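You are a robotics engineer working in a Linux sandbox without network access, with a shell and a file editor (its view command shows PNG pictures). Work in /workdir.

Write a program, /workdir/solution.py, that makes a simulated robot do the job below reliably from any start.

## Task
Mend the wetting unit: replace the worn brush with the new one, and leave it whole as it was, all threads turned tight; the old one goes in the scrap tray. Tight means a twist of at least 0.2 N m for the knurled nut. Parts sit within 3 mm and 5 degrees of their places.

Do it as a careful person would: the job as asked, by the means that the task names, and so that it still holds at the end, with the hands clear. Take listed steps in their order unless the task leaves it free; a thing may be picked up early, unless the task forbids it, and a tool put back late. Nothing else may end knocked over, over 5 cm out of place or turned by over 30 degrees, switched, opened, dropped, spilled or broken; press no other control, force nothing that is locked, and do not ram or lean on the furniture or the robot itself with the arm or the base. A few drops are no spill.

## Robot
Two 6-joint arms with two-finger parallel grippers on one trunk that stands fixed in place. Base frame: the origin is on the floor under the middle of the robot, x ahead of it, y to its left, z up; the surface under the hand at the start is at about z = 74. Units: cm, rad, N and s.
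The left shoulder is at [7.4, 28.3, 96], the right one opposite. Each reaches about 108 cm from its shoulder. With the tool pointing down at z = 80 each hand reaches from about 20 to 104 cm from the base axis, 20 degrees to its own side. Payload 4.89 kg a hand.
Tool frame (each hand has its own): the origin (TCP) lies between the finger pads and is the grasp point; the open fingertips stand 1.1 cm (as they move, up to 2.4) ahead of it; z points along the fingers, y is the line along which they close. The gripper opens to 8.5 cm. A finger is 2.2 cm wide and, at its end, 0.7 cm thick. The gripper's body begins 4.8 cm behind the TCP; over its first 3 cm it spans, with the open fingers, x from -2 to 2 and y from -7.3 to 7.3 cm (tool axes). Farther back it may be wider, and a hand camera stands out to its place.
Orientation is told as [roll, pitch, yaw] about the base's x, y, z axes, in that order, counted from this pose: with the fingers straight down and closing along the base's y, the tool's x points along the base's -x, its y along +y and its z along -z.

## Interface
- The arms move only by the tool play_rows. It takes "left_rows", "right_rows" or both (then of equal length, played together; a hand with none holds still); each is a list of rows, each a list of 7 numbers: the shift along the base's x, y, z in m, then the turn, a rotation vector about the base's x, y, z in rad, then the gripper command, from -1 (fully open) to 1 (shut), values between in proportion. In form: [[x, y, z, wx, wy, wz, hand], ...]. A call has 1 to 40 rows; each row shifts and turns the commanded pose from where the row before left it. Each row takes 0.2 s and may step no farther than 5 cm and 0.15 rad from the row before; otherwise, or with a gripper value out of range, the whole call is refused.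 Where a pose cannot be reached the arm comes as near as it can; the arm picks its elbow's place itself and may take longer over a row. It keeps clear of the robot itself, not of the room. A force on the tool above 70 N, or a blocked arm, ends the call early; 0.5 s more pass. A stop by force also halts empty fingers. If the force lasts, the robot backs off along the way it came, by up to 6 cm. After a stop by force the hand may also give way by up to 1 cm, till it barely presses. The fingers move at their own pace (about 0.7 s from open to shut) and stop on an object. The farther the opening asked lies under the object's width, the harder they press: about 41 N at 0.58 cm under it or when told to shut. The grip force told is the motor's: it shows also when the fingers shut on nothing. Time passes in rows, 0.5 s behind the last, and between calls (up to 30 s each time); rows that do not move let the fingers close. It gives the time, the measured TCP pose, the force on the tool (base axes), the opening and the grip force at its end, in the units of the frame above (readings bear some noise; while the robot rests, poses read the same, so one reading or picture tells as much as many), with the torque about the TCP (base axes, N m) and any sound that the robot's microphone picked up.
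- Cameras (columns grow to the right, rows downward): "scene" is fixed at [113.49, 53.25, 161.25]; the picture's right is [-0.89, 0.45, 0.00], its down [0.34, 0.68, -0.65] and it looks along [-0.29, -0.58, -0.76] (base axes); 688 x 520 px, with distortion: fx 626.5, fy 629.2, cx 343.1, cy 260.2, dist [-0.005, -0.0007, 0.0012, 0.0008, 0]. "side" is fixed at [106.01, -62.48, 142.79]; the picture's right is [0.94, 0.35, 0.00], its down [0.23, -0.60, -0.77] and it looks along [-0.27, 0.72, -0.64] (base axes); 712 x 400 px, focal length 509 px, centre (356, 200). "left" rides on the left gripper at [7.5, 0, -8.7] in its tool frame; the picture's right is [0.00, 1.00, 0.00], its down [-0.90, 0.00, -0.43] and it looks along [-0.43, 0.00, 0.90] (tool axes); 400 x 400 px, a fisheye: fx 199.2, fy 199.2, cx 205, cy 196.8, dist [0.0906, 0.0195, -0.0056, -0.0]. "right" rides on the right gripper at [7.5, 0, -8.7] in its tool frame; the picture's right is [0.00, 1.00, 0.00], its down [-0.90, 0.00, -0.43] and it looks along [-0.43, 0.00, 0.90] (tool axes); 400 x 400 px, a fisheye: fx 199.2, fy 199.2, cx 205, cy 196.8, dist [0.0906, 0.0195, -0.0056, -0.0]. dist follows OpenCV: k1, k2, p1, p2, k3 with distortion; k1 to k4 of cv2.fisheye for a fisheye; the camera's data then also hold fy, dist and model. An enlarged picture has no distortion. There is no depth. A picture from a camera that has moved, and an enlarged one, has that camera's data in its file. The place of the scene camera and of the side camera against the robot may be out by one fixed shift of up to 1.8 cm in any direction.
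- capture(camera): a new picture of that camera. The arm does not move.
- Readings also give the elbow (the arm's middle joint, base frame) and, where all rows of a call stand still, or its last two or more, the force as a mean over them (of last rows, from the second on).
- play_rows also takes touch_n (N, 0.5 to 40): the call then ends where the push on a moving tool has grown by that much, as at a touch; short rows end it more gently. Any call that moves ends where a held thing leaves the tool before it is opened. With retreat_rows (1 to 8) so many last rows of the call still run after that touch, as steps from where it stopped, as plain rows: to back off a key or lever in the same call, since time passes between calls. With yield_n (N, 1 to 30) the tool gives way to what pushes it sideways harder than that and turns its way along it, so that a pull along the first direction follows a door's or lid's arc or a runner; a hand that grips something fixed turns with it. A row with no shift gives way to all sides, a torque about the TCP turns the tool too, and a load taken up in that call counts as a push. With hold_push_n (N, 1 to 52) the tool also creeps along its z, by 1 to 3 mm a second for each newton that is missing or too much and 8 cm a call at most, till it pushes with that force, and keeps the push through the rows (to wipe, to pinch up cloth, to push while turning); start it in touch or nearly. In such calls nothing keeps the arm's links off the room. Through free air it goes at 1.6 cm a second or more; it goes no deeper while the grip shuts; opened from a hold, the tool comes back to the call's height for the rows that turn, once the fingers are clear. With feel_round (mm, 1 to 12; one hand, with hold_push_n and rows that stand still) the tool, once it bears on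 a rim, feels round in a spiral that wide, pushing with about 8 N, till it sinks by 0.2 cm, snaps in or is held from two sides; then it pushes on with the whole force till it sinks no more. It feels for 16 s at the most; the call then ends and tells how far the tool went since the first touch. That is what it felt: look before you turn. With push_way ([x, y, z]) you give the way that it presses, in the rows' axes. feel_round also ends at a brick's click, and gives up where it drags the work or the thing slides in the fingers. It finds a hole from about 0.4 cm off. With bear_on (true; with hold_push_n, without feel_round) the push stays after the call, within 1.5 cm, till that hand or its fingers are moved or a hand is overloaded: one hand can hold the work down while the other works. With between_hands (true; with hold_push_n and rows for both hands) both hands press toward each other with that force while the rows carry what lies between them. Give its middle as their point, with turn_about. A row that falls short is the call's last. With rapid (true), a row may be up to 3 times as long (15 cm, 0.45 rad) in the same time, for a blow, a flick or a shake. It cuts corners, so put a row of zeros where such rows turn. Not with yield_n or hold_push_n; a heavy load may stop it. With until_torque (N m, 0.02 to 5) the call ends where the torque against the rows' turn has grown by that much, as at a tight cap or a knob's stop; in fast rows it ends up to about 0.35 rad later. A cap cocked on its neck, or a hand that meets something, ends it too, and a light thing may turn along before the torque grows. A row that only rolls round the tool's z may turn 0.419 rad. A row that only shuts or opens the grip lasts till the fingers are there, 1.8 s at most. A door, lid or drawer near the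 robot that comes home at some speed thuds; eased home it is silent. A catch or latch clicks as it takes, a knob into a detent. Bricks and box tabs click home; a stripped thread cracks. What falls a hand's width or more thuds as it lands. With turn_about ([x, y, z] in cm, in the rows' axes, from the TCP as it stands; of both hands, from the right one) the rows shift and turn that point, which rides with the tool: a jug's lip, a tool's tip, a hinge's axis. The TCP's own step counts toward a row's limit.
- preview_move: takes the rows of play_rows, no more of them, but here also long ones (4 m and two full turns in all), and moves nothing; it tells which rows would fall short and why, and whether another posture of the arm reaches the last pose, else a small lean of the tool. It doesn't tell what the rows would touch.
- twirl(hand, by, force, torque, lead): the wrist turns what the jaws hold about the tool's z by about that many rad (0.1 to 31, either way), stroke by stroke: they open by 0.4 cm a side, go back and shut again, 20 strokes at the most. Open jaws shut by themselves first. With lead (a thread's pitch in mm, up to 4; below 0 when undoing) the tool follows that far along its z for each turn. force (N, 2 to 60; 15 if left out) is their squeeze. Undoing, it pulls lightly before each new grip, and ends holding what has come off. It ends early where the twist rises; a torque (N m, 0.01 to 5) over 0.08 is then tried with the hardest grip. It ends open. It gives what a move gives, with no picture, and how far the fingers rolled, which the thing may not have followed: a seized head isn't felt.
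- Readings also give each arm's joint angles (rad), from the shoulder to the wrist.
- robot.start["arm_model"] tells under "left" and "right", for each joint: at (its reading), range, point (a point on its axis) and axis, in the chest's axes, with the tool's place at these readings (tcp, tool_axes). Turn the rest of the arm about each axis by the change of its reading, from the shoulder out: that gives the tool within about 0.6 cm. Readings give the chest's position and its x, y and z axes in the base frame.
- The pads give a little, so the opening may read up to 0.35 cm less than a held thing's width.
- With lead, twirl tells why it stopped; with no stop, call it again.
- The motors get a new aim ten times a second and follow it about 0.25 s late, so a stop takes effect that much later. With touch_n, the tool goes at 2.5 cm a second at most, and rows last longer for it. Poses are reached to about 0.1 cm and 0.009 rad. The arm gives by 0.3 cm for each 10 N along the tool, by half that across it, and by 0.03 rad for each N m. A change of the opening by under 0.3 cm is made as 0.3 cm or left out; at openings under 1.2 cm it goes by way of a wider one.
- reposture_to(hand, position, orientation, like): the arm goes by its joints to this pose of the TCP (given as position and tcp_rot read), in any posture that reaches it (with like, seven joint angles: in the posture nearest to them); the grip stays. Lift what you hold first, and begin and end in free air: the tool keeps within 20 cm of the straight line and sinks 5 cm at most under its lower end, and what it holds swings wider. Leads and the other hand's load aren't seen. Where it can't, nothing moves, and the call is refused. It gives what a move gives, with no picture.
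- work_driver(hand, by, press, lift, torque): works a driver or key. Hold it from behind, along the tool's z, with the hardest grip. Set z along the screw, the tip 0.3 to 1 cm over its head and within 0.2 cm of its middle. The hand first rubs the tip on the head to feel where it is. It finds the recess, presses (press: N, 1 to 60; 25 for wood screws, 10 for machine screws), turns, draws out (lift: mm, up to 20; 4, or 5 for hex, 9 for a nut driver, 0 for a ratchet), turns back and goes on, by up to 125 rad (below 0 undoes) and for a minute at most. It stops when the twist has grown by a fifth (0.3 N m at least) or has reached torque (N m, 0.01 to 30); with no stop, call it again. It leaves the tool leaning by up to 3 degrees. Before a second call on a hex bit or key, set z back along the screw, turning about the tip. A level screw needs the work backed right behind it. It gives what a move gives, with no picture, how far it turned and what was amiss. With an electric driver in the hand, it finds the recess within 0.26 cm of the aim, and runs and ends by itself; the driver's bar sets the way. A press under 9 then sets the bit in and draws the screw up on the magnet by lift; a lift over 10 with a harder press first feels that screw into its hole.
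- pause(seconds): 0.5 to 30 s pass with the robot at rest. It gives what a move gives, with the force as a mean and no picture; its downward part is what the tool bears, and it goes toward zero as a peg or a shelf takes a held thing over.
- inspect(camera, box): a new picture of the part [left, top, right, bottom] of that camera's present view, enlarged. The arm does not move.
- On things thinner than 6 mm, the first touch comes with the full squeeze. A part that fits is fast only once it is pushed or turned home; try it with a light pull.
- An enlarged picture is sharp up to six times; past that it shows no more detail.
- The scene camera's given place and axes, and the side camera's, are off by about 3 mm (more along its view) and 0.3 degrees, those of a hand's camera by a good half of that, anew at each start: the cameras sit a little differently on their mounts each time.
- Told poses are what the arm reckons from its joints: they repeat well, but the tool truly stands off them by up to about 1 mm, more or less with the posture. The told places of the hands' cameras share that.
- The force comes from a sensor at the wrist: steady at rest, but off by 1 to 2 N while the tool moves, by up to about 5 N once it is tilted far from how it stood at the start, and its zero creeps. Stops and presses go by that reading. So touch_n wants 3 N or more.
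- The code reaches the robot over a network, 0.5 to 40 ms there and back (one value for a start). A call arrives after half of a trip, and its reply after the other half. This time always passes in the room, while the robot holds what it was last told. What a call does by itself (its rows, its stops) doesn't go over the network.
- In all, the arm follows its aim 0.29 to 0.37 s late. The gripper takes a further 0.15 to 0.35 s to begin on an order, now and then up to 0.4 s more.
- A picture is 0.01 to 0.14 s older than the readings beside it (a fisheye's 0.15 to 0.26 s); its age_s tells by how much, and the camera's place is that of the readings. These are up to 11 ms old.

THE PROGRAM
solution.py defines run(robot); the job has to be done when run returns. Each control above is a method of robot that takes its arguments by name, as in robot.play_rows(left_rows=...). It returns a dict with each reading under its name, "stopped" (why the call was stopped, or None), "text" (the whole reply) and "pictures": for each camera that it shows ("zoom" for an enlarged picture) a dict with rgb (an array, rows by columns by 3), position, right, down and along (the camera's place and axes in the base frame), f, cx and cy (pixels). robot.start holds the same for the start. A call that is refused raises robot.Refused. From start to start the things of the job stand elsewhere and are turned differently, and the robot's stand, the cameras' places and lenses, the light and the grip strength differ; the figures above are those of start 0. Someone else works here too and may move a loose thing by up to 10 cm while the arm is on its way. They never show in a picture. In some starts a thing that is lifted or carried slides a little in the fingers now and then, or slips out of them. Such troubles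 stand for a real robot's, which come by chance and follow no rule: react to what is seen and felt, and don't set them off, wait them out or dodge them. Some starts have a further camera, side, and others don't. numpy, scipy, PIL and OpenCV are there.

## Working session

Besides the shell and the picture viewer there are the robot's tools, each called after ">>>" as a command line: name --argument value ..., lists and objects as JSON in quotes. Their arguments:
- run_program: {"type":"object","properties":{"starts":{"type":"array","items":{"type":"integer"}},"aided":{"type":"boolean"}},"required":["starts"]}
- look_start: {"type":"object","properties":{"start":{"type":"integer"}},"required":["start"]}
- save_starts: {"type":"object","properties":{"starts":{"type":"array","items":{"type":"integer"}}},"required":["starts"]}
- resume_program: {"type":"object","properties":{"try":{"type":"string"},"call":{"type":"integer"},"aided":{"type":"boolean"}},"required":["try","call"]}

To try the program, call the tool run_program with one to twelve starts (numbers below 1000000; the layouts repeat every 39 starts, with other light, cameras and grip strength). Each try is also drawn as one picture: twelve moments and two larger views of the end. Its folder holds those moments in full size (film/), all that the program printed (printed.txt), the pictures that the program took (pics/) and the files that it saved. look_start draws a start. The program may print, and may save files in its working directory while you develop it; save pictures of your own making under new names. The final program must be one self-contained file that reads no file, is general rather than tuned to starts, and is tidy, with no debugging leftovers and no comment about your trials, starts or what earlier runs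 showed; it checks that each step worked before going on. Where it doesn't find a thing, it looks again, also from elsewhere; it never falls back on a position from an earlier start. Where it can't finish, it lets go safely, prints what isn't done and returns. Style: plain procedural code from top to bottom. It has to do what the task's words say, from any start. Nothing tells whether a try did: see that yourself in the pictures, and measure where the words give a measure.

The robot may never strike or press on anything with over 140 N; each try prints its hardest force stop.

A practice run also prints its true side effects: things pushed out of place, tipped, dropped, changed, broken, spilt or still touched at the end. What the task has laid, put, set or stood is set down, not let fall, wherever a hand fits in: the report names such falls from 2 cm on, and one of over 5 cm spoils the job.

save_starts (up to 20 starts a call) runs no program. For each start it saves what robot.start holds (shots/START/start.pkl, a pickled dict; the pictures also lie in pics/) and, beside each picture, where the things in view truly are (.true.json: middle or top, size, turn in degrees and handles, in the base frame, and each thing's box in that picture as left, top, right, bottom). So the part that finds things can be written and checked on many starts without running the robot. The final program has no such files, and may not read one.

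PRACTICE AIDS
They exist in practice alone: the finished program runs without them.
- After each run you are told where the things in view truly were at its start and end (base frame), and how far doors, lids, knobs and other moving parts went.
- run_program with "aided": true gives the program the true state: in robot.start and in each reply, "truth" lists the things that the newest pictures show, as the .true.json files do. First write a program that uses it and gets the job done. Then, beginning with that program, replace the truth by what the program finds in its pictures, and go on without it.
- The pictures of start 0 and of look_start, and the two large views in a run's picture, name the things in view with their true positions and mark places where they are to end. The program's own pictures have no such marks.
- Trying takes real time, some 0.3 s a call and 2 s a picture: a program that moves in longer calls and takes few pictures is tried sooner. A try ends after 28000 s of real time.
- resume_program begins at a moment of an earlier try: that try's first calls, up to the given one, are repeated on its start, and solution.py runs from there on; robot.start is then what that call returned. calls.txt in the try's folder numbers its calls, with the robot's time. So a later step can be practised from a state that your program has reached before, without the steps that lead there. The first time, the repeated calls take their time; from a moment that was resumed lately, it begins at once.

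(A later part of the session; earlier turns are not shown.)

>>> run_program --starts '[196,198,199,201,203,206,207,209,210,212,213,214]'

```text
start 196: the program ran to its end; ended at 699 s after 297 calls; force stops 0; side effects: none; picture: runs/031_start196/film.png
truly, at the start (base frame, cm): new brush middle [92.0, -34.1, 76.3], turned -102.0 degrees; clamp plate middle [89.0, -15.0, 77.5], turned 90.0 degrees; knurled nut middle [89.0, -20.8, 78.9], turned 90.0 degrees; knurled nut middle [89.0, -9.2, 78.9], turned 90.0 degrees; worn brush middle [89.0, -15.0, 77.5], turned 90.0 degrees; scrap tray top [104.0, 2.1, 74.4], turned 95.0 degrees; leaflet middle [66.6, -20.4, 87.3], turned 101.0 degrees
truly, at the end (base frame, cm): new brush middle [89.0, -15.1, 77.5], turned -89.0 degrees; clamp plate middle [89.0, -15.0, 77.5], turned 90.0 degrees; knurled nut middle [89.0, -20.8, 78.9], turned -91.0 degrees; knurled nut middle [89.0, -9.2, 78.9], turned -111.0 degrees; worn brush middle [104.5, 2.8, 76.7], turned 122.0 degrees; scrap tray top [104.0, 2.1, 74.4], turned 95.0 degrees; leaflet middle [66.6, -20.4, 87.3], turned 101.0 degrees
549 The nut 1 is tight at 0.39 N m.
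685 The nut 2 is tight at 0.37 N m.
699 The wetting unit is mended.

start 198: the program ran to its end; ended at 791 s after 325 calls; force stops 0; side effects: none; picture: runs/031_start198/film.png
truly, at the start (base frame, cm): new brush middle [57.5, 0.8, 76.3], turned -134.0 degrees; clamp plate middle [69.0, -5.0, 77.5], turned 90.0 degrees; knurled nut middle [69.0, -10.8, 78.9], turned 90.0 degrees; knurled nut middle [69.0, 0.8, 78.9], turned 90.0 degrees; worn brush middle [69.0, -5.0, 77.5], turned 90.0 degrees; scrap tray top [79.8, 18.9, 74.4], turned 85.0 degrees; leaflet middle [33.5, -9.2, 87.3], turned 88.0 degrees
truly, at the end (base frame, cm): new brush middle [68.9, -5.0, 77.5], turned -90.0 degrees; clamp plate middle [69.0, -4.9, 77.5], turned 90.0 degrees; knurled nut middle [69.0, -10.8, 78.9], turned -126.0 degrees; knurled nut middle [69.0, 0.8, 78.9], turned -121.0 degrees; worn brush middle [80.0, 19.0, 76.7], turned 86.0 degrees; scrap tray top [79.8, 18.9, 74.4], turned 85.0 degrees
557 The nut 1 is tight at 0.38 N m.
565 Trouble: the nut 2 is not where it should be
607 Trouble: the nut 2 slipped from the fingers
783 The nut 2 is tight at 0.39 N m.
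790 The wetting unit is mended.

start 199: the program ran to its end; ended at 730 s after 312 calls; force stops 0; side effects: none; picture: runs/031_start199/film.png
truly, at the start (base frame, cm): new brush middle [82.2, -15.3, 76.3], turned 138.0 degrees; clamp plate middle [74.0, 0.0, 77.5], turned 90.0 degrees; knurled nut middle [74.0, -5.8, 78.9], turned 90.0 degrees; knurled nut middle [74.0, 5.8, 78.9], turned 90.0 degrees; worn brush middle [74.0, 0.0, 77.5], turned 90.0 degrees; scrap tray top [89.5, 18.8, 74.4], turned 100.0 degrees; scrap tray middle [89.5, 18.8, 75.5], turned 100.0 degrees; leaflet middle [40.8, 1.7, 87.3], turned 91.0 degrees
truly, at the end (base frame, cm): new brush middle [74.0, -0.1, 77.5], turned 90.0 degrees; clamp plate middle [74.0, 0.0, 77.5], turned 90.0 degrees; knurled nut middle [74.0, -5.8, 78.9], turned -108.0 degrees; knurled nut middle [74.0, 5.8, 78.9], turned -121.0 degrees; worn brush middle [89.8, 18.9, 76.7], turned 85.0 degrees; scrap tray top [89.5, 18.8, 74.4], turned 100.0 degrees
315 Trouble: the new brush is not where it should be
576 The nut 1 is tight at 0.39 N m.
722 The nut 2 is tight at 0.38 N m.
730 The wetting unit is mended.

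start 201: the program ran to its end; ended at 748 s after 190 calls; force stops 0; side effects: none; picture: runs/031_start201/film.png
truly, at the start (base frame, cm): new brush middle [74.1, -26.8, 76.3], turned 100.0 degrees; clamp plate middle [79.0, -10.0, 77.5], turned 90.0 degrees; knurled nut middle [79.0, -15.8, 78.9], turned 90.0 degrees; knurled nut middle [79.0, -4.2, 78.9], turned 90.0 degrees; worn brush middle [79.0, -10.0, 77.5], turned 90.0 degrees; scrap tray top [77.7, 8.0, 74.4], turned 90.0 degrees; leaflet middle [56.0, 0.2, 87.3], turned 96.0 degrees; scrap tray middle [77.7, 8.0, 75.5], turned 90.0 degrees
truly, at the end (base frame, cm): new brush middle [74.1, -26.8, 76.3], turned 100.0 degrees; clamp plate middle [91.6, -17.4, 74.5], turned 90.0 degrees; knurled nut middle [81.5, -25.1, 74.8], turned -90.0 degrees; knurled nut middle [81.7, -3.4, 76.0], turned 107.0 degrees; worn brush middle [79.0, -10.0, 77.5], turned 89.0 degrees; scrap tray top [77.7, 8.0, 74.4], turned 90.0 degrees
252 Trouble: the nut 2 slipped from the fingers
340 Trouble: the nut 2 slipped from the fingers
355 Trouble: no hand can carry the nut 2 from where it lies
423 Trouble: no hand can carry the nut 2 from where it lies
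506 Trouble: no hand can carry the nut 2 from where it lies
591 Trouble: no hand can carry the nut 2 from where it lies
675 Trouble: no hand can carry the nut 2 from where it lies
748 Not done: the worn brush in the tray, the new brush in its seat, the plate in its place, nut 1 tight, nut 2 tight

start 203: the program ran to its end; ended at 680 s after 284 calls; force stops 0; side effects: none; picture: runs/031_start203/film.png
truly, at the start (base frame, cm): new brush middle [64.6, -9.6, 76.3], turned 102.0 degrees; clamp plate middle [74.0, 0.0, 77.5], turned 90.0 degrees; knurled nut middle [74.0, -5.8, 78.9], turned 90.0 degrees; knurled nut middle [74.0, 5.8, 78.9], turned 90.0 degrees; worn brush middle [74.0, 0.0, 77.5], turned 90.0 degrees; scrap tray top [80.9, 29.1, 74.4], turned 117.0 degrees; scrap tray middle [80.9, 29.1, 75.5], turned 117.0 degrees; leaflet middle [43.8, 3.1, 87.3], turned 106.0 degrees
truly, at the end (base frame, cm): new brush middle [74.0, 0.0, 77.5], turned 91.0 degrees; clamp plate middle [74.0, 0.1, 77.5], turned 90.0 degrees; knurled nut middle [74.0, -5.8, 78.9], turned -118.0 degrees; knurled nut middle [74.0, 5.8, 78.9], turned -110.0 degrees; worn brush middle [81.3, 29.1, 76.7], turned 87.0 degrees; scrap tray top [80.9, 29.1, 74.4], turned 117.0 degrees
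528 The nut 1 is tight at 0.35 N m.
672 The nut 2 is tight at 0.36 N m.
680 The wetting unit is mended.

start 206: the program ran to its end; ended at 858 s after 341 calls; force stops 0; side effects: none; picture: runs/031_start206/film.png
truly, at the start (base frame, cm): new brush middle [82.5, -24.7, 76.3], turned 174.0 degrees; clamp plate middle [74.0, 0.0, 77.5], turned 90.0 degrees; knurled nut middle [74.0, -5.8, 78.9], turned 90.0 degrees; knurled nut middle [74.0, 5.8, 78.9], turned 90.0 degrees; worn brush middle [74.0, 0.0, 77.5], turned 90.0 degrees; scrap tray top [87.0, 20.2, 74.4], turned 64.0 degrees; leaflet middle [46.1, -54.9, 81.6], turned -80.0 degrees
truly, at the end (base frame, cm): new brush middle [74.0, 0.0, 77.5], turned 91.0 degrees; clamp plate middle [74.0, 0.0, 77.5], turned 90.0 degrees; knurled nut middle [74.0, -5.8, 78.9], turned -116.0 degrees; knurled nut middle [74.0, 5.8, 78.9], turned -44.0 degrees; worn brush middle [87.2, 20.5, 76.7], turned 94.0 degrees; scrap tray top [87.0, 20.2, 74.4], turned 64.0 degrees; leaflet middle [46.1, -54.9, 81.6], turned -80.0 degrees
257 Trouble: the nut 2 slipped from the fingers
582 The nut 1 is tight at 0.36 N m.
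850 The nut 2 is tight at 0.38 N m.
858 The wetting unit is mended.

start 207: the program ran to its end; ended at 686 s after 289 calls; force stops 0; side effects: none; picture: runs/031_start207/film.png
truly, at the start (base frame, cm): new brush middle [79.3, -3.1, 76.3], turned 102.0 degrees; clamp plate middle [69.0, -10.0, 77.5], turned 90.0 degrees; knurled nut middle [69.0, -15.8, 78.9], turned 90.0 degrees; knurled nut middle [69.0, -4.2, 78.9], turned 90.0 degrees; worn brush middle [69.0, -10.0, 77.5], turned 90.0 degrees; scrap tray top [62.8, 15.7, 74.4], turned 57.0 degrees; leaflet middle [37.8, 0.3, 87.3], turned 82.0 degrees; scrap tray middle [62.8, 15.7, 75.5], turned 57.0 degrees
truly, at the end (base frame, cm): new brush middle [68.9, -10.1, 77.5], turned 90.0 degrees; clamp plate middle [69.0, -9.9, 77.5], turned 90.0 degrees; knurled nut middle [69.0, -15.8, 78.9], turned -114.0 degrees; knurled nut middle [69.0, -4.2, 78.9], turned -121.0 degrees; worn brush middle [62.8, 15.4, 76.7], turned 87.0 degrees; scrap tray top [62.8, 15.7, 74.4], turned 57.0 degrees
304 Trouble: the tray is not where it seemed to be
529 The nut 1 is tight at 0.37 N m.
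674 The nut 2 is tight at 0.37 N m.
686 The wetting unit is mended.

start 209: the program ran to its end; ended at 812 s after 339 calls; force stops 0; side effects: none; picture: runs/031_start209/film.png
truly, at the start (base frame, cm): new brush middle [96.0, 1.9, 76.3], turned -111.0 degrees; clamp plate middle [79.0, 0.0, 77.5], turned 90.0 degrees; knurled nut middle [79.0, -5.8, 78.9], turned 90.0 degrees; knurled nut middle [79.0, 5.8, 78.9], turned 90.0 degrees; worn brush middle [79.0, 0.0, 77.5], turned 90.0 degrees; scrap tray top [93.4, 16.8, 74.4], turned 107.0 degrees; leaflet middle [48.7, -5.3, 87.3], turned 73.0 degrees
truly, at the end (base frame, cm): new brush middle [79.0, 0.0, 77.5], turned -89.0 degrees; clamp plate middle [79.0, 0.1, 77.5], turned 90.0 degrees; knurled nut middle [79.0, -5.8, 78.9], turned 13.0 degrees; knurled nut middle [79.0, 5.8, 78.9], turned -123.0 degrees; worn brush middle [93.1, 17.7, 76.7], turned 92.0 degrees; scrap tray top [93.4, 16.8, 74.4], turned 107.0 degrees
300 Trouble: the tray is not where it seemed to be
418 Trouble: the nut 1 slipped from the fingers
454 Trouble: the nut 1 is not where it should be
621 The nut 1 is tight at 0.42 N m.
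637 Trouble: the nut 2 slipped from the fingers
804 The nut 2 is tight at 0.36 N m.
812 The wetting unit is mended.

start 210: the program ran to its end; ended at 693 s after 296 calls; force stops 0; side effects: none; picture: runs/031_start210/film.png
truly, at the start (base frame, cm): new brush middle [74.6, -24.0, 76.3], turned 131.0 degrees; clamp plate middle [69.0, -10.0, 77.5], turned 90.0 degrees; knurled nut middle [69.0, -15.8, 78.9], turned 90.0 degrees; knurled nut middle [69.0, -4.2, 78.9], turned 90.0 degrees; worn brush middle [69.0, -10.0, 77.5], turned 90.0 degrees; scrap tray top [65.7, 14.1, 74.4], turned 114.0 degrees; leaflet middle [40.8, 0.7, 87.3], turned 82.0 degrees; scrap tray middle [65.7, 14.1, 75.5], turned 114.0 degrees
truly, at the end (base frame, cm): new brush middle [69.0, -10.0, 77.5], turned 91.0 degrees; clamp plate middle [69.0, -10.0, 77.5], turned 90.0 degrees; knurled nut middle [69.0, -15.8, 78.9], turned -118.0 degrees; knurled nut middle [69.0, -4.2, 78.9], turned -118.0 degrees; worn brush middle [65.5, 14.4, 76.7], turned 85.0 degrees; scrap tray top [65.7, 14.1, 74.4], turned 114.0 degrees
536 The nut 1 is tight at 0.42 N m.
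682 The nut 2 is tight at 0.36 N m.
693 The wetting unit is mended.

start 212: the program ran to its end; ended at 892 s after 407 calls; force stops 0; side effects: none; picture: runs/031_start212/film.png
truly, at the start (base frame, cm): new brush middle [88.9, -11.9, 76.3], turned -23.0 degrees; clamp plate middle [74.0, -5.0, 77.5], turned 90.0 degrees; knurled nut middle [74.0, -10.8, 78.9], turned 90.0 degrees; knurled nut middle [74.0, 0.8, 78.9], turned 90.0 degrees; worn brush middle [74.0, -5.0, 77.5], turned 90.0 degrees; scrap tray top [81.3, 22.6, 74.4], turned 80.0 degrees; leaflet middle [44.3, -2.6, 87.3], turned 73.0 degrees; scrap tray middle [81.3, 22.6, 75.5], turned 80.0 degrees
truly, at the end (base frame, cm): new brush middle [73.9, -5.1, 77.5], turned -90.0 degrees; clamp plate middle [73.9, -5.1, 77.5], turned 90.0 degrees; knurled nut middle [74.0, -10.8, 78.9], turned -107.0 degrees; knurled nut middle [74.0, 0.8, 78.9], turned -117.0 degrees; worn brush middle [81.3, 22.5, 76.7], turned 95.0 degrees; scrap tray top [81.3, 22.6, 74.4], turned 80.0 degrees
298 Trouble: the tray is not where it seemed to be
316 Trouble: the new brush is not where it should be
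446 Trouble: the new brush slipped from the fingers
518 Trouble: the plate slipped from the fingers
552 Trouble: the plate slipped from the fingers
741 The nut 1 is tight at 0.36 N m.
884 The nut 2 is tight at 0.36 N m.
892 The wetting unit is mended.

start 213: the program ran to its end; ended at 723 s after 312 calls; force stops 0; side effects: none; picture: runs/031_start213/film.png
truly, at the start (base frame, cm): new brush middle [88.4, -38.9, 76.3], turned 106.0 degrees; clamp plate middle [79.0, -15.0, 77.5], turned 90.0 degrees; knurled nut middle [79.0, -20.8, 78.9], turned 90.0 degrees; knurled nut middle [79.0, -9.2, 78.9], turned 90.0 degrees; worn brush middle [79.0, -15.0, 77.5], turned 90.0 degrees; scrap tray top [79.3, 13.2, 74.4], turned 70.0 degrees; leaflet middle [47.9, -11.6, 87.3], turned 83.0 degrees; scrap tray middle [79.3, 13.2, 75.5], turned 70.0 degrees
truly, at the end (base frame, cm): new brush middle [78.9, -15.1, 77.5], turned 90.0 degrees; clamp plate middle [79.0, -15.0, 77.5], turned 90.0 degrees; knurled nut middle [79.0, -20.8, 78.9], turned -116.0 degrees; knurled nut middle [79.0, -9.2, 78.9], turned -111.0 degrees; worn brush middle [79.2, 13.0, 76.7], turned 70.0 degrees; scrap tray top [79.3, 13.2, 74.4], turned 70.0 degrees; leaflet middle [47.9, -11.6, 87.3], turned 83.0 degrees
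273 Trouble: the plate slipped from the fingers
312 Trouble: the tray is not where it seemed to be
386 Trouble: the nut 1 is not where it should be
558 The nut 1 is tight at 0.36 N m.
710 The nut 2 is tight at 0.37 N m.
722 The wetting unit is mended.

start 214: the program ran to its end; ended at 694 s after 287 calls; force stops 0; side effects: none; picture: runs/031_start214/film.png
truly, at the start (base frame, cm): new brush middle [95.0, -7.5, 76.3], turned -169.0 degrees; clamp plate middle [84.0, -5.0, 77.5], turned 90.0 degrees; knurled nut middle [84.0, -10.8, 78.9], turned 90.0 degrees; knurled nut middle [84.0, 0.8, 78.9], turned 90.0 degrees; worn brush middle [84.0, -5.0, 77.5], turned 90.0 degrees; scrap tray top [86.7, 19.8, 74.4], turned 84.0 degrees; leaflet middle [62.6, -17.7, 87.3], turned 81.0 degrees; scrap tray middle [86.7, 19.8, 75.5], turned 84.0 degrees
truly, at the end (base frame, cm): new brush middle [84.0, -5.0, 77.5], turned -89.0 degrees; clamp plate middle [84.0, -4.9, 77.5], turned 90.0 degrees; knurled nut middle [84.0, -10.8, 78.9], turned -111.0 degrees; knurled nut middle [84.0, 0.8, 78.9], turned -118.0 degrees; worn brush middle [86.6, 20.0, 76.7], turned 83.0 degrees; scrap tray top [86.7, 19.8, 74.4], turned 84.0 degrees; leaflet middle [62.6, -17.7, 87.3], turned 81.0 degrees
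538 The nut 1 is tight at 0.42 N m.
686 The nut 2 is tight at 0.36 N m.
694 The wetting unit is mended.
```

```bash
cd /workdir && ls && wc -l dev/p*.py && python sm.py runs/031_start201 | cut -c1-200 | head -60
```

```text
build.sh
dev
ed.py
lay.py
lg.py
mont.py
pics
res.sh
runs
shots
sm.py
solution.py
start0
   220 dev/p1_shapes.py
   230 dev/p2_vision.py
   244 dev/p3_room.py
   279 dev/p4_find.py
   580 dev/p5_job.py
  1553 dev/prog.py
  3106 total
== runs/031_start201
252 PRINT Trouble: the nut 2 slipped from the fingers
269 fit#36 nut 2 0.59 <82.37 -6.62 75.92 y80.5 t43.1> lev 0.36 t90
326 pick @130 right nut 2 (3.50 <0.00 1.06 1.27 y-90.0 t140.0> 2.72)
340 PRINT Trouble: the nut 2 slipped from the fingers
354 fit#57 nut 2 0.69 <81.36 -3.44 75.83 y-73.9 t90.6> lev 0.54 t90
354 drag @148 nut 2
354 PRINT Trouble: no hand can carry the nut 2 from where it lies
423 fit#75 nut 2 0.69 <81.35 -3.43 75.85 y-73.8 t90.2> lev 0.54 t90
423 drag @158 nut 2
423 PRINT Trouble: no hand can carry the nut 2 from where it lies
505 fit#93 nut 2 0.69 <81.24 -3.47 75.94 y-72.6 t82.0> lev 0.55 t90
505 drag @168 nut 2
505 PRINT Trouble: no hand can carry the nut 2 from where it lies
591 fit#111 nut 2 0.70 <81.25 -3.47 75.92 y95.4 t82.3> lev 0.54 t90
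591 drag @178 nut 2
591 PRINT Trouble: no hand can carry the nut 2 from where it lies
675 fit#129 nut 2 0.69 <81.35 -3.40 75.78 y-76.1 t90.7> lev 0.55 t90
675 drag @188 nut 2
675 PRINT Trouble: no hand can carry the nut 2 from where it lies
748 PRINT Not done: the worn brush in the tray, the new brush in its seat, the plate in its place, nut 1 tight, nut 2 tight
```

```bash
cd /workdir && cat dev/p5_job.py
```

```text
# ---------------------------------------------------------------------------- carrying
# A grasp is a cost, the tool's pose on the part before the grip and after it, and the width gripped.

def grasps_of(width, face, depth, yaws, offsets, extra=0.0, at=np.eye(4)):
    """Ways to grip a part squarely across this width, on faces of this half length and half height."""
    grasps, points = [], filled([(0, 0, 0, face[0], 0, face[1])], 0.2)
    for pitch, offset, less in itertools.product(np.radians(range(-180, 180, 10)), offsets, np.arange(7) * 0.15):
        tip = turn(y=pitch) @ shift(offset, 0, less - depth)
        x, _, z = carried(np.linalg.inv(tip), points).T
        bite = np.minimum(1.1 - np.abs(x), z).max()
        if bite > 0.42:
            poses = [at @ turn(z=yaw) @ tip @ shift(z=tip_ahead(width)) @ DOWN for yaw in yaws]
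            grasps += [(extra + 2 * abs(offset) ** 0.5 + 6 * less + 3 / bite ** 2, pose, pose, width) for pose in poses]
    return grasps


def tipping_grasps():
    """Ways to grip a far brush with the hand leant over its side; the pads tip it square as they shut."""
    grasps, boxes = [], hand_solid(4.0)
    for yaw, pitch, lean in itertools.product(ENDWISE, np.radians(range(-50, 51, 10)), (-0.28, -0.14, 0.14, 0.28)):
        held = turn(z=yaw) @ turn(y=pitch) @ shift(z=2.1) @ DOWN
        before = turn(x=lean) @ held
        grasps.append((8 + 15 * abs(lean), shift(z=0.2 - FOOT['brush'] - lowest(boxes, before)) @ before, held, 3.0))
    return grasps


def plumb_grasps(name):
    """Ways to grip a nut from straight above, however it lies; the pads turn it square as they shut."""
    middle = np.linalg.inv(places[name]) @ level(*places[name][:3, 3], yaw_of(places['unit']))
    poses = [(offset, middle @ spin @ shift(offset, 0, 1.75) @ DOWN)
             for offset in (0, -0.3, 0.3, -0.6, 0.6) for spin in SPINS]
    return [(35 + 5 * abs(offset), pose, pose, 2.8) for offset, pose in poses]


def rail_grasps():
    """Ways to grip a plate that lies askew by the rail beside its slot, squarely or across the rail's corners."""
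    return [grasp for side, roll in itertools.product(ENDWISE, (0, 0.3, 0.6))
            for grasp in grasps_of(1.43 * np.cos(roll) + 0.9 * np.sin(roll), (2.0, 0.2), 0.6, ENDWISE, [0],
                                   15 + 15 * roll, turn(z=side) @ shift(y=1.69) @ turn(x=-roll))]


SPINS = [turn(z=spin) for spin in np.arange(24) * np.pi / 12]
GRASPS = {'nut': [*((cost, spin @ pose, pose, width) for cost, pose, _, width
                    in grasps_of(2.72, (0, 0.45), 0.74, [np.pi / 2], (0, -0.4, 0.4, -0.8, 0.8)) for spin in SPINS),
                  *grasps_of(1.7, (0.5, 0.5), 0.9, ENDWISE, (0, -0.4, 0.4), 8, shift(z=-0.3) @ turn(x=np.pi / 2))],
          'plate': [*(grasp for x in (0, -3.5, 3.5, -5.5, 5.5)
                      for grasp in grasps_of(4.8, (1.3, 0.5), 0.29, ENDWISE, [0], x * x / 2, shift(x))),
                    *rail_grasps(),
                    *grasps_of(1.0, (3.0, 2.4), -1.3, ENDWISE, [0], 25, turn(x=np.pi / 2))],
          'brush': [*(grasp for x in (0, -2.4, 2.4)
                      for grasp in grasps_of(3.0, (1.5, 0.9), 0.47, ENDWISE, [0], abs(x), shift(x))),
                    *grasps_of(7.8, (1.0, 0.6), 0.6, (-np.pi / 2, np.pi / 2), (0, -0.4, 0.4), 10),
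                    *grasps_of(4.7, (2.0, 0.7), 0.4, ENDWISE, [0], 20, shift(z=1.45) @ turn(x=np.pi / 2)),
                    *grasps_of(1.4, (3.0, 1.0), 0.9, ENDWISE, [0], 25, shift(z=2.6))]}
# The tilts at which a part is let go on the table, the wanted ones first. Under 40 degrees it comes to stand.
LAYINGS = {'nut': ([0, 10], [90, 100], [180]), 'plate': ([0], [20, 39]), 'brush': ([0, 15, 30], [90, 105])}
# Where to try next when a part doesn't go into its seat.
HOPS = [shift(radius * np.cos(a), radius * np.sin(a)) for radius, count in ((0, 1), (0.1, 7), (0.2, 7))
        for a in np.arange(count) * 6 * np.pi / count]


def all_grasps(name):
    if name in NUTS and tilt_of(places[name]) > 0.1:
        return GRASPS['nut'] + plumb_grasps(name)
    if KIND[name] == 'brush' and stands(name):
        return GRASPS['brush'] + tipping_grasps()
    return GRASPS[KIND[name]]


def way_in(hand, pose, width, around):
    """Whether the hand can come in along its axis to grip or let go at this pose."""
    return all(room(hand, pose @ shift(z=-back), width + 1.0, around, False) > 0.12 + 0.1 * back
               for back in np.linspace(0, STAND_OFF, 4))


def leaning(poses):
    """What it costs that the tool leans from straight down."""
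    lean = np.arccos(np.clip(-poses[:, 2, 2], -1, 1))
    return 13 * lean + 10 * lean ** 2


def ways_to_pick(name):
    """Each (cost, hand, grasp) for a part as it lies. A grip that has twice met something is ruled out."""
    grasps = all_grasps(name)
    starts = places[name] @ np.array([grasp[1] for grasp in grasps])
    costs = RANDOM.uniform(0, link['doubt'], len(grasps)) + [grasp[0] for grasp in grasps] + leaning(starts)
    widths = np.array([grasp[3] for grasp in grasps])
    for width in set(widths):
        costs[(widths == width) & (lowest(hand_solid(width + 1.0), starts) < table_z() + 0.12)] = np.inf
    alike = np.abs(starts - np.reshape(bumps, (-1, 1, 4, 4))) < (0.3, 0.3, 0.3, 1.5)
    costs[alike.all((2, 3)).sum(0) > 1] = np.inf
    return [option for hand in hands for option in
            zip(costs + strain(hand, starts) + apart(hands[hand]['aim'], places[name]) / 25,
                itertools.repeat(hand), grasps)]


def best_carry(name, goals, near, fitter=None):
    """The easiest (hand, grasp, goal) that takes a part to one of the goals, or None.

    A part that goes into a seat is fitted by the given hand, held upright.
    """
    around = surroundings(name)
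    holder = loaded_hand()
    if holder:
        held = np.linalg.inv(hands[holder]['hold'])
        options = [(0.0, holder, (0.0, held, held, hands[holder]['width']))]
    else:
        options = ways_to_pick(name)
    distances = np.linalg.norm(goals[:, :2, 3] - near[:2, 3], axis=1) + 12 * goals[:, 2, 3]
    best, least = None, np.inf
    for cost, hand, grasp in sorted(options, key=lambda option: option[0]):
        if cost >= least:
            break
        start, width = places[name] @ grasp[1], grasp[3]
        fit = goals[:, 2] @ grasp[2][:, 2] < -np.cos(0.2 if fitter else MOST_LEAN)
        if not fit.any() or fitter not in (None, hand) or not (holder or way_in(hand, start, width, around)):
            continue
        ends = goals[fit] @ grasp[2]
        ends[:, 2, 3] += 0.4 * (ends[:, 2, 2] > -0.95)
        turns = np.arccos(np.clip(ends[:, :3, 1] @ start[:3, 1], -1, 1))
        totals = cost + distances[fit] - distances.min() + strain(hand, ends) + 0.7 * leaning(ends) + 3 * turns
        order = np.argsort(totals)
        for i in (*order[:40], *order[40:600:7]):
            if totals[i] < least and way_in(hand, ends[i], width, around):
                best, least = (hand, grasp, goals[fit][i]), totals[i]
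    return best


def free_spots(name, tilts, hand, clearance):
    """Poses on the table at these tilts that keep a part clear of all else, within this hand's easy reach."""
    around, kind = surroundings(name), KIND[name]
    x, y, z = places['unit'][:3, 3]
    spots = np.array([shift(x + dx, y + dy, z) for dx in np.arange(-20, 21, 2.5) for dy in np.arange(-40, 41, 2.5)])
    tools = spots @ shift(z=2.3) @ DOWN
    spots = spots[(strain(hand, tools) < 6) & [arm_room(hand, pose, around) > 0.2 for pose in tools]]
    spots = np.concatenate([spots @ spin @ resting(kind, tilt)
                            for spin in SPINS[::2] for tilt in {*tilts, *np.negative(tilts)}])
    outline = spots[:, :2, :3] @ filled(SOLID[kind], 2.5).T + spots[:, :2, 3:]
    distances = cKDTree(around.data[:, :2]).query(outline.transpose(0, 2, 1), distance_upper_bound=clearance)[0]
    return spots[np.isinf(distances.min(1))]


def with_elbow_room(name, spots, hand):
    """Those of the poses at which this hand can lean to both sides, as it must to right a part."""
    around = surroundings(name)
    leans = [turn(x=0.8 * way) @ level(0, 0, 3, -way * np.pi / 2) @ DOWN for way in (-1, 1)]
    pivots = [level(*spot[:2, 3], table_z() + 2.3, yaw_of(spot)) for spot in spots]
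    return spots[[all(room(hand, pivot @ lean, 3.0, around, False) > 1.2 for lean in leans) for pivot in pivots]]


def carry_to_table(name, hand, near, clearance):
    """The easiest carry to a free spot where this hand can take the part up again, upright if that can be."""
    near = shift(*RANDOM.normal(0, link['doubt'], 2)) @ near
    layings = LAYINGS[KIND[name]]
    for i, tilts in enumerate(layings + layings[1:]):
        spots = free_spots(name, tilts, hand, max(clearance - link['doubt'] / 4, 2.0))
        carry = best_carry(name, with_elbow_room(name, spots, hand) if 0 < i < len(layings) else spots, near)
        if carry:
            return carry
    return None


def rise_to_clear(hand, pose):
    """How far above this pose the load is clear of everything."""
    around = surroundings()
    return next((rise for rise in np.arange(1.25, 7.0, 0.25)
                 if room(hand, shift(z=rise) @ pose, hands[hand]['width'], around) > 0.9), 4.0)


def check_grip(hand, name, width):
    """Checks by their opening that the shut fingers have the part between them."""
    if abs(link[hand + '_grip_width'] - width) > 0.3:
        lost.add(name)
        raise Trouble(f'the fingers did not get the {name}')


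def stand_before(hand, name, grasp, opening):
    """Brings the open hand to just before a part and sees whether that is still there."""
    travel(hand, places[name] @ grasp @ shift(z=-STAND_OFF), opening)
    if locate(hand, name) > 0.9:
        raise Trouble(f'the {name} is not where it seemed to be')


def move_in(hand, name, pose):
    """Brings the open fingers from just before a part to either side of it."""
    slide(hand, pose @ shift(z=0.5 - STAND_OFF))
    if feel(hand, trimmed(hand), pose[:3, 2] * (STAND_OFF - 0.5), 0.45, 6):
        lost.add(name)
        bumps.append(pose)
        raise Trouble(f'the hand met something on its way to the {name}')
    bumps.clear()


def pick(hand, name, grasp):
    """Grips a part, checks the width between the fingers and lifts it clear."""
    _, before, held, width = grasp
    stand_before(hand, name, before, width + 1.0)
    move_in(hand, name, places[name] @ before)
    grip(hand, 0.0)
    check_grip(hand, name, width)
    hold = np.linalg.inv(held)
    if stands(name):
        places[name] = shift(z=0.43 * width * tilt_of(before @ hold)) @ places[name]
    hold[0, 3], _, hold[2, 3] = (np.linalg.inv(tool(hand)) @ places[name])[:3, 3]
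    hands[hand].update(load=name, hold=hold, width=link[hand + '_grip_width'])
    start = hands[hand]['aim']
    if feel(hand, start, UP * rise_to_clear(hand, start), 0.3, 12):
        slide(hand, start, 0.3)
        let_go(hand)
        lost.add(name)
        raise Trouble(f'the {name} is caught')


def let_go(hand):
    """Opens the fingers a little and draws them back."""
    hands[hand]['load'] = None
    grip(hand, link[hand + '_grip_width'] + 1.0)
    slide(hand, hands[hand]['aim'] @ shift(z=-STAND_OFF), 1.5)


def feel_round(hand):
    """Rubs a load that stands on the rim of its seat round in a small spiral till it sinks."""
    link.update(link['robot'].play_rows(**{hand + '_rows': [[0, 0, 0, 0, 0, 0, 1]]}, hold_push_n=5, feel_round=4))
    hands[hand]['aim'] = tool(hand)
    grip(hand, 0.0)


def fit_in(hand, name, goal, rise):
    """Lowers the load into its seat by touch. Where it stops too high, it tries again a little to the side."""
    for hop in HOPS:
        look_in_hand(hand)
        slide(hand, shift(z=rise - 0.4) @ hop @ goal @ np.linalg.inv(hands[hand]['hold']))
        start = trimmed(hand)
        if feel(hand, start, -UP * (rise + 0.4), 0.1, 3.5):
            first = (places[name] - goal)[2, 3]
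            if 0.3 < first < 1.3:
                feel_round(hand)
            if (places[name] - goal)[2, 3] < np.clip(first - 0.5, 0.3, 0.5):
                return
        slide(hand, shift(z=(start - hands[hand]['aim'])[2, 3] + 0.4) @ hands[hand]['aim'], 0.5)
    raise Trouble(f'the {name} does not go down into its seat')


def lay_down(hand, name, goal):
    """Lowers the load till it touches, the last of the way slowly."""
    start, height = hands[hand]['aim'], (places[name] - goal)[2, 3]
    if not feel(hand, start, -UP * (height - 1.0), 0.45, 6):
        feel(hand, hands[hand]['aim'], -UP * 1.8, 0.1, 3.5)
    if (places[name] - goal)[2, 3] > 0.8:
        slide(hand, start, 1.0)
        look_in_hand(hand)
        raise Trouble(f'the {name} does not go all the way down')


def put(hand, name, goal, fitted):
    """Sets the load down, lets go and sees how it lies."""
    end, floor = goal @ np.linalg.inv(hands[hand]['hold']), lowest(SOLID[KIND[name]], goal)
    rise = max(rise_to_clear(hand, end), table_z() + 4.0 - floor)
    travel(hand, shift(z=rise) @ end)
    if apart(goal, places['tray']) < 5 and locate(hand, 'tray', 0.4) > 0.5:
        raise Trouble('the tray is not where it seemed to be')
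    if fitted:
        fit_in(hand, name, goal, rise)
    else:
        lay_down(hand, name, goal)
    let_go(hand)
    fallen.discard(name)
    places[name] = level(*goal[:2, 3], floor + FOOT[KIND[name]], yaw_of(goal)) if tilt_of(goal) < 0.7 else goal
    if tilt_of(goal) > 0.4 or tilt_of(end @ DOWN) > 0.4:
        lost.add(name)
        find(name)
    else:
        locate(hand, name)


def open_way(name, around):
    """The shortest free shift that takes a part to where the fingers fit round it, or None."""
    hand, start, boxes = nearest_hand(places[name]), places[name], SOLID[KIND[name]]
    grasps = [(start @ pose, width) for cost, pose, _, width in GRASPS[KIND[name]]
              if cost < 15 and start[2] @ pose[:, 2] < -0.99]
    least = min(gap(boxes, shift(z=0.4) @ start, around), 0) - 0.1
    for length, a in itertools.product((2, 3.5, 5, 8), yaw_of(places['unit']) + RANDOM.permutation(24) * np.pi / 12):
        way = length * np.array([np.cos(a), np.sin(a), 0])
        if (all(gap(boxes, shift(*way * part + 0.4 * UP) @ start, around) > least for part in np.linspace(0, 1, 8))
                and any(way_in(hand, shift(*0.7 * way) @ pose, width, around) for pose, width in grasps)):
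            return way
    return None


def drag(name):
    """Draws a part that no grip can get at into the open, with the shut fingertips on top of it."""
    hand, around = nearest_hand(places[name]), surroundings(name)
    way = open_way(name, around)
    if way is None:
        return
    points = carried(places[name], CLOUD[KIND[name]])
    top = points[np.linalg.norm(points[:, :2] - places[name][:2, 3], axis=1) < 1.0, 2].max()
    presses = [level(*places[name][:2, 3], top + tip_ahead(0), yaw_of(places['unit']) + yaw) @ DOWN
               for yaw in np.arange(12) * np.pi / 6]
    spare = [min(room(hand, shift(*way * part) @ press, 0, around) for part in (0, 0.5, 1)) for press in presses]
    if max(spare) > 0:
        travel(hand, shift(z=3) @ presses[np.argmax(spare)], 0.0)
        if feel(hand, trimmed(hand), -3.6 * UP, 0.1, 4):
            slide(hand, shift(z=-0.2) @ hands[hand]['aim'])
            feel(hand, hands[hand]['aim'], way, 0.2, 15)
        slide(hand, shift(z=STAND_OFF) @ hands[hand]['aim'])


def carry_out(name, carry, fitted=False):
    """Does a planned carry. Where there is none, it tries to draw the part into the open for the next try."""
    if carry is None:
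        if name not in loads():
            lost.add(name)
            drag(name)
        raise Trouble(f'no hand can carry the {name} from where it lies')
    hand, grasp, goal = carry
    if not hands[hand]['load']:
        pick(hand, name, grasp)
    put(hand, name, goal, fitted)


def bring(name, goals, fitted):
    """Takes a part to one of the goals; by way of the table if it needs another hand, another grip or righting."""
    hand = fitters[name] if fitted else nearest_hand(goals[0])
    for _ in range(6):
        carry = best_carry(name, np.array(goals), goals[0], hand if fitted else None)
        if carry:
            return carry_out(name, carry, fitted)
        carry_out(name, carry_to_table(name, hand, (places[name] + goals[0]) / 2, 4.5))
    raise Trouble(f'the {name} cannot be brought to its place')


# ---------------------------------------------------------------------------- the nuts
# A stroke is half a turn that begins and ends with the fingers on either side of the bristles' line.

NUT_GRASP = shift(z=1.65) @ DOWN


def go_back(hand, angle, start):
    """Lets go of a nut, rolls back above the bristles and comes down round it again."""
    aim = hands[hand]['aim']
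    over = shift(z=1.8) @ aim
    play(hand, [aim, over, over, *rolled(over, angle), shift(z=1.0) @ start, start], 3.5)


def unscrew(name):
    """Undoes a nut till it follows a light pull, and lifts it off its stud."""
    hand, grasp = fitters[name], turn(z=np.pi) @ NUT_GRASP
    places[name] = level(*places[name][:3, 3], yaw_of(places['unit']))
    stand_before(hand, name, grasp, 3.6)
    if threads[name]:
        seats[name] = places[name]
    move_in(hand, name, places[name] @ grasp)
    threads[name] = False
    start = hands[hand]['aim']
    for _ in range(30):
        weight = link[hand + '_ft_force'][2]
        rise = min(PITCH / 2, seats[name][2, 3] + THREAD - places[name][2, 3])
        stroke = rolled(start, np.pi)
        pulled = shift(z=rise + 0.22) @ stroke[-1]
        play(hand, [start, *stroke, pulled], 0.0)
        check_grip(hand, name, 2.7)
        start, places[name] = shift(z=rise) @ start, shift(z=rise) @ places[name]
        if link[hand + '_ft_force'][2] > weight - 3 and not feel(hand, pulled, UP * 0.4, 0.07, 5):
            del threads[name]
            hands[hand].update(load=name, hold=np.linalg.inv(NUT_GRASP), width=link[hand + '_grip_width'])
            return slide(hand, shift(z=1.5) @ pulled, 0.4)
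        go_back(hand, -np.pi, start)
    raise Trouble(f'the {name} does not come off its thread')


def tighten(hand, zero):
    """Turns the gripped nut on in small steps. Gives the twist that two readings have borne out."""
    twists = [0.0, 0.0]
    while sorted(twists)[-2] < TWIST and len(twists) < (18 if max(twists) > 0.1 else 6):
        play(hand, [hands[hand]['aim'] @ turn(z=0.05)] * 2)
        twists.append(link[hand + '_moment'][2] - zero)
    return sorted(twists)[-2]


def screw_on(name):
    """Runs a nut down its stud, turns it tight by the measured twist and checks that it sits on the plate."""
    hand, left = fitters[name], THREAD
    places[name] = shift(z=left) @ seats[name]
    travel(hand, places[name] @ NUT_GRASP @ shift(z=-STAND_OFF), 3.6)
    move_in(hand, name, places[name] @ NUT_GRASP)
    threads[name] = False
    start = hands[hand]['aim']
    for _ in range(30):
        zero = link[hand + '_moment'][2]
        pressed = shift(z=-0.14) @ start
        stiff = play(hand, [start, pressed, *rolled(pressed, -np.pi, 0.085 if left < 0.1 else 0.4)], 0.0,
                     until_torque=0.15)
        check_grip(hand, name, 2.7)
        twist = tighten(hand, zero) if stiff or link[hand + '_moment'][2] - zero > 0.15 else 0.0
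        if twist >= TWIST_ENOUGH:
            break
        sink = min(PITCH / 2, left)
        start, left = shift(z=-sink) @ start, left - sink
        go_back(hand, wrapped(yaw_of(start) - yaw_of(hands[hand]['aim']) - 2) + 2, start)
    grip(hand, 3.2)
    slide(hand, shift(z=STAND_OFF) @ hands[hand]['aim'], 1.5)
    places[name] = seats[name]
    locate(hand, name, rise=0.25)
    if twist < TWIST_ENOUGH or not seated(name):
        raise Trouble(f'the {name} is not tight on the plate')
    threads[name] = True
    print(f'The {name} is tight at {twist:.2f} N m.')


# ---------------------------------------------------------------------------- the job

def seated(name, lift=0.0):
    """Whether a part is in its seat, or that much above it."""
    off = np.linalg.inv(seats[name]) @ places[name]
    straight = KIND[name] == 'nut' or abs(wrapped(yaw_of(off), np.pi)) < 0.06
    return name not in lost | fallen and apart(off, shift(z=lift)) < 0.25 and tilt_of(off) < 0.06 and straight


def in_tray(pose, margin):
    """Whether a brush at this pose lies inside the tray's walls by this margin."""
    points = carried(np.linalg.inv(places['tray']) @ pose, CLOUD['brush'])
    return (np.abs(points[:, :2]) < (6.2 - margin, 4.7 - margin)).all() and points[:, 2].min() < -0.6


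def scrapped():
    return not lost & {'tray', 'worn brush'} and in_tray(places['worn brush'], -0.3)


def in_the_way(name):
    """Whether a part lies on or in the unit anywhere but in its place."""
    return on_unit(name) and name not in threads and not seated(name, THREAD if name in NUTS else 0.0)


def put_aside(name, must=True):
    """Takes a loose part off the unit and sets it on the table. Tells whether it is off."""
    if on_unit(name):
        keep_track()
        carry = carry_to_table(name, fitters[name], places[name], 3.0)
        if carry or must:
            carry_out(name, carry)
    return not on_unit(name)


def set_load_down():
    hand = loaded_hand()
    if hand:
        name = hands[hand]['load']
        carry_out(name, carry_to_table(name, hand, places[name], 3.0))


def open_unit():
    """Takes off the nuts, then the plate, then any nut that has fallen in under it."""
    for name in NUTS:
        if name in threads:
            unscrew(name)
        put_aside(name, must=False)
    put_aside('plate')
    for name in NUTS:
        put_aside(name)


def scrap_worn_brush():
    """Sets the worn brush on the tray's floor: flat, or on an edge if the hand has to lean to get there."""
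    keep_track()
    leans = [turn(x, y) for x in (0, -0.35, 0.35) for y in (0, -0.3, 0.3)] + [turn(np.pi / 2), turn(-np.pi / 2)]
    rests = [shift(z=TRAY_FLOOR - FOOT['tray'] - lowest(SOLID['brush'], lean)) @ lean for lean in leans]
    goals = [places['tray'] @ level(x, y, 0, yaw) @ rest for x in (0, -1, 1, -2, 2) for y in (0, -1, 1, -2, 2)
             for yaw in np.arange(24) * np.pi / 12 for rest in rests]
    bring('worn brush', [goal for goal in goals if in_tray(goal, 0.6)], False)


def close_unit():
    """Puts the plate on and screws each nut tight. A nut that didn't get tight is taken off and begun anew."""
    if not seated('plate'):
        bring('plate', [seats['plate']], True)
    if not seated('plate'):
        raise Trouble('the plate is not in its place')
    for name in NUTS:
        if threads.get(name) is False:
            unscrew(name)
        if name not in threads:
            if not seated(name, THREAD):
                bring(name, [seats[name] @ shift(z=THREAD) @ spin for spin in SPINS[::2]], True)
            if not seated(name, THREAD):
                raise Trouble(f'the {name} is not on its stud')
            screw_on(name)


def look_into_tray():
    hand = nearest_hand(places['tray'])
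    stand_over(hand, places['tray'][:3, 3], 16)
    for name in ('tray', 'worn brush'):
        if attempt(locate, hand, name, 0.35):
            find(name)


def mend():
    """Does whatever is still to be done, in order."""
    for hand in hands:
        free_hand(hand)
    if 'tray' not in places.keys() | lost:
        survey()
    for name in sorted(lost):
        find(name)
    if link['doubt'] or 'worn brush' not in loads():
        set_load_down()
    if on_unit('worn brush') or not seated('new brush'):
        open_unit()
    for name in NUTS:
        if in_the_way(name) and not put_aside(name, must=False):
            open_unit()
    if not scrapped():
        scrap_worn_brush()
    if not seated('new brush'):
        keep_track()
        bring('new brush', [seats['new brush'] @ turn(z=yaw) for yaw in ENDWISE], True)
    if not (scrapped() and seated('new brush')):
        raise Trouble('a brush is not in its place')
    close_unit()
    look_into_tray()
    if undone():
        raise Trouble('the last look shows something out of place')


def undone():
    """The steps that are not known to be done."""
    if not {'tray', 'new brush'} <= places.keys():
        return ['finding the unit, the tray and the new brush']
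    checks = {'the worn brush in the tray': scrapped(), 'the new brush in its seat': seated('new brush'),
              'the plate in its place': seated('plate'),
              **{f'{name} tight': threads.get(name) and seated(name) for name in NUTS}}
    return [step for step, done in checks.items() if not done]


def free_hand(hand):
    """After trouble: lowers whatever the fingers pinch till it touches, lets go and draws back."""
    state = hands[hand]
    if state['load']:
        return
    if state['opening'] == 0:
        grip(hand, 0.0)
        if link[hand + '_grip_width'] > 0.4:
            feel(hand, state['aim'], UP * (table_z() + 2.3 - state['aim'][2, 3]), 0.15, 3.5)
            grip(hand, link[hand + '_grip_width'] + 1.0)
    back = min(table_z() + 11.5 - state['aim'][2, 3], 8.0)
    if back > 0:
        slide(hand, state['aim'] @ shift(z=-back), 1.0)


def withdraw(hand):
    """Lets go safely of anything still held and takes the hand clear."""
    hands[hand]['load'] = None
    free_hand(hand)
    travel(hand, home(hand))


def run(robot):
    for state in (link, cameras, hands, places, seats, fitters, threads, lost, fallen, bumps):
        state.clear()
    link.update(robot.start, robot=robot, doubt=0.0)
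    for hand in SIDE:
        base = link['chest position'] + np.array(link['arm_model'][hand]['point'][0]) @ link['chest axes']
        hands[hand] = {'base': base, 'aim': tool(hand), 'opening': WIDE, 'load': None}

    # The more often the same trouble comes back, the greater the doubt and the more the next try differs.
    troubles = []
    while len(troubles) < 25 and link['doubt'] < 16:
        trouble = attempt(mend)
        if trouble is None:
            break
        link['doubt'] = 4.0 * troubles.count(trouble)
        troubles.append(trouble)

    attempt(set_load_down)
    for hand in sorted(hands, key=lambda hand: hands[hand]['aim'][2, 3]):
        attempt(withdraw, hand)
    print('Not done: ' + ', '.join(undone()) if undone() else 'The wetting unit is mended.')
```

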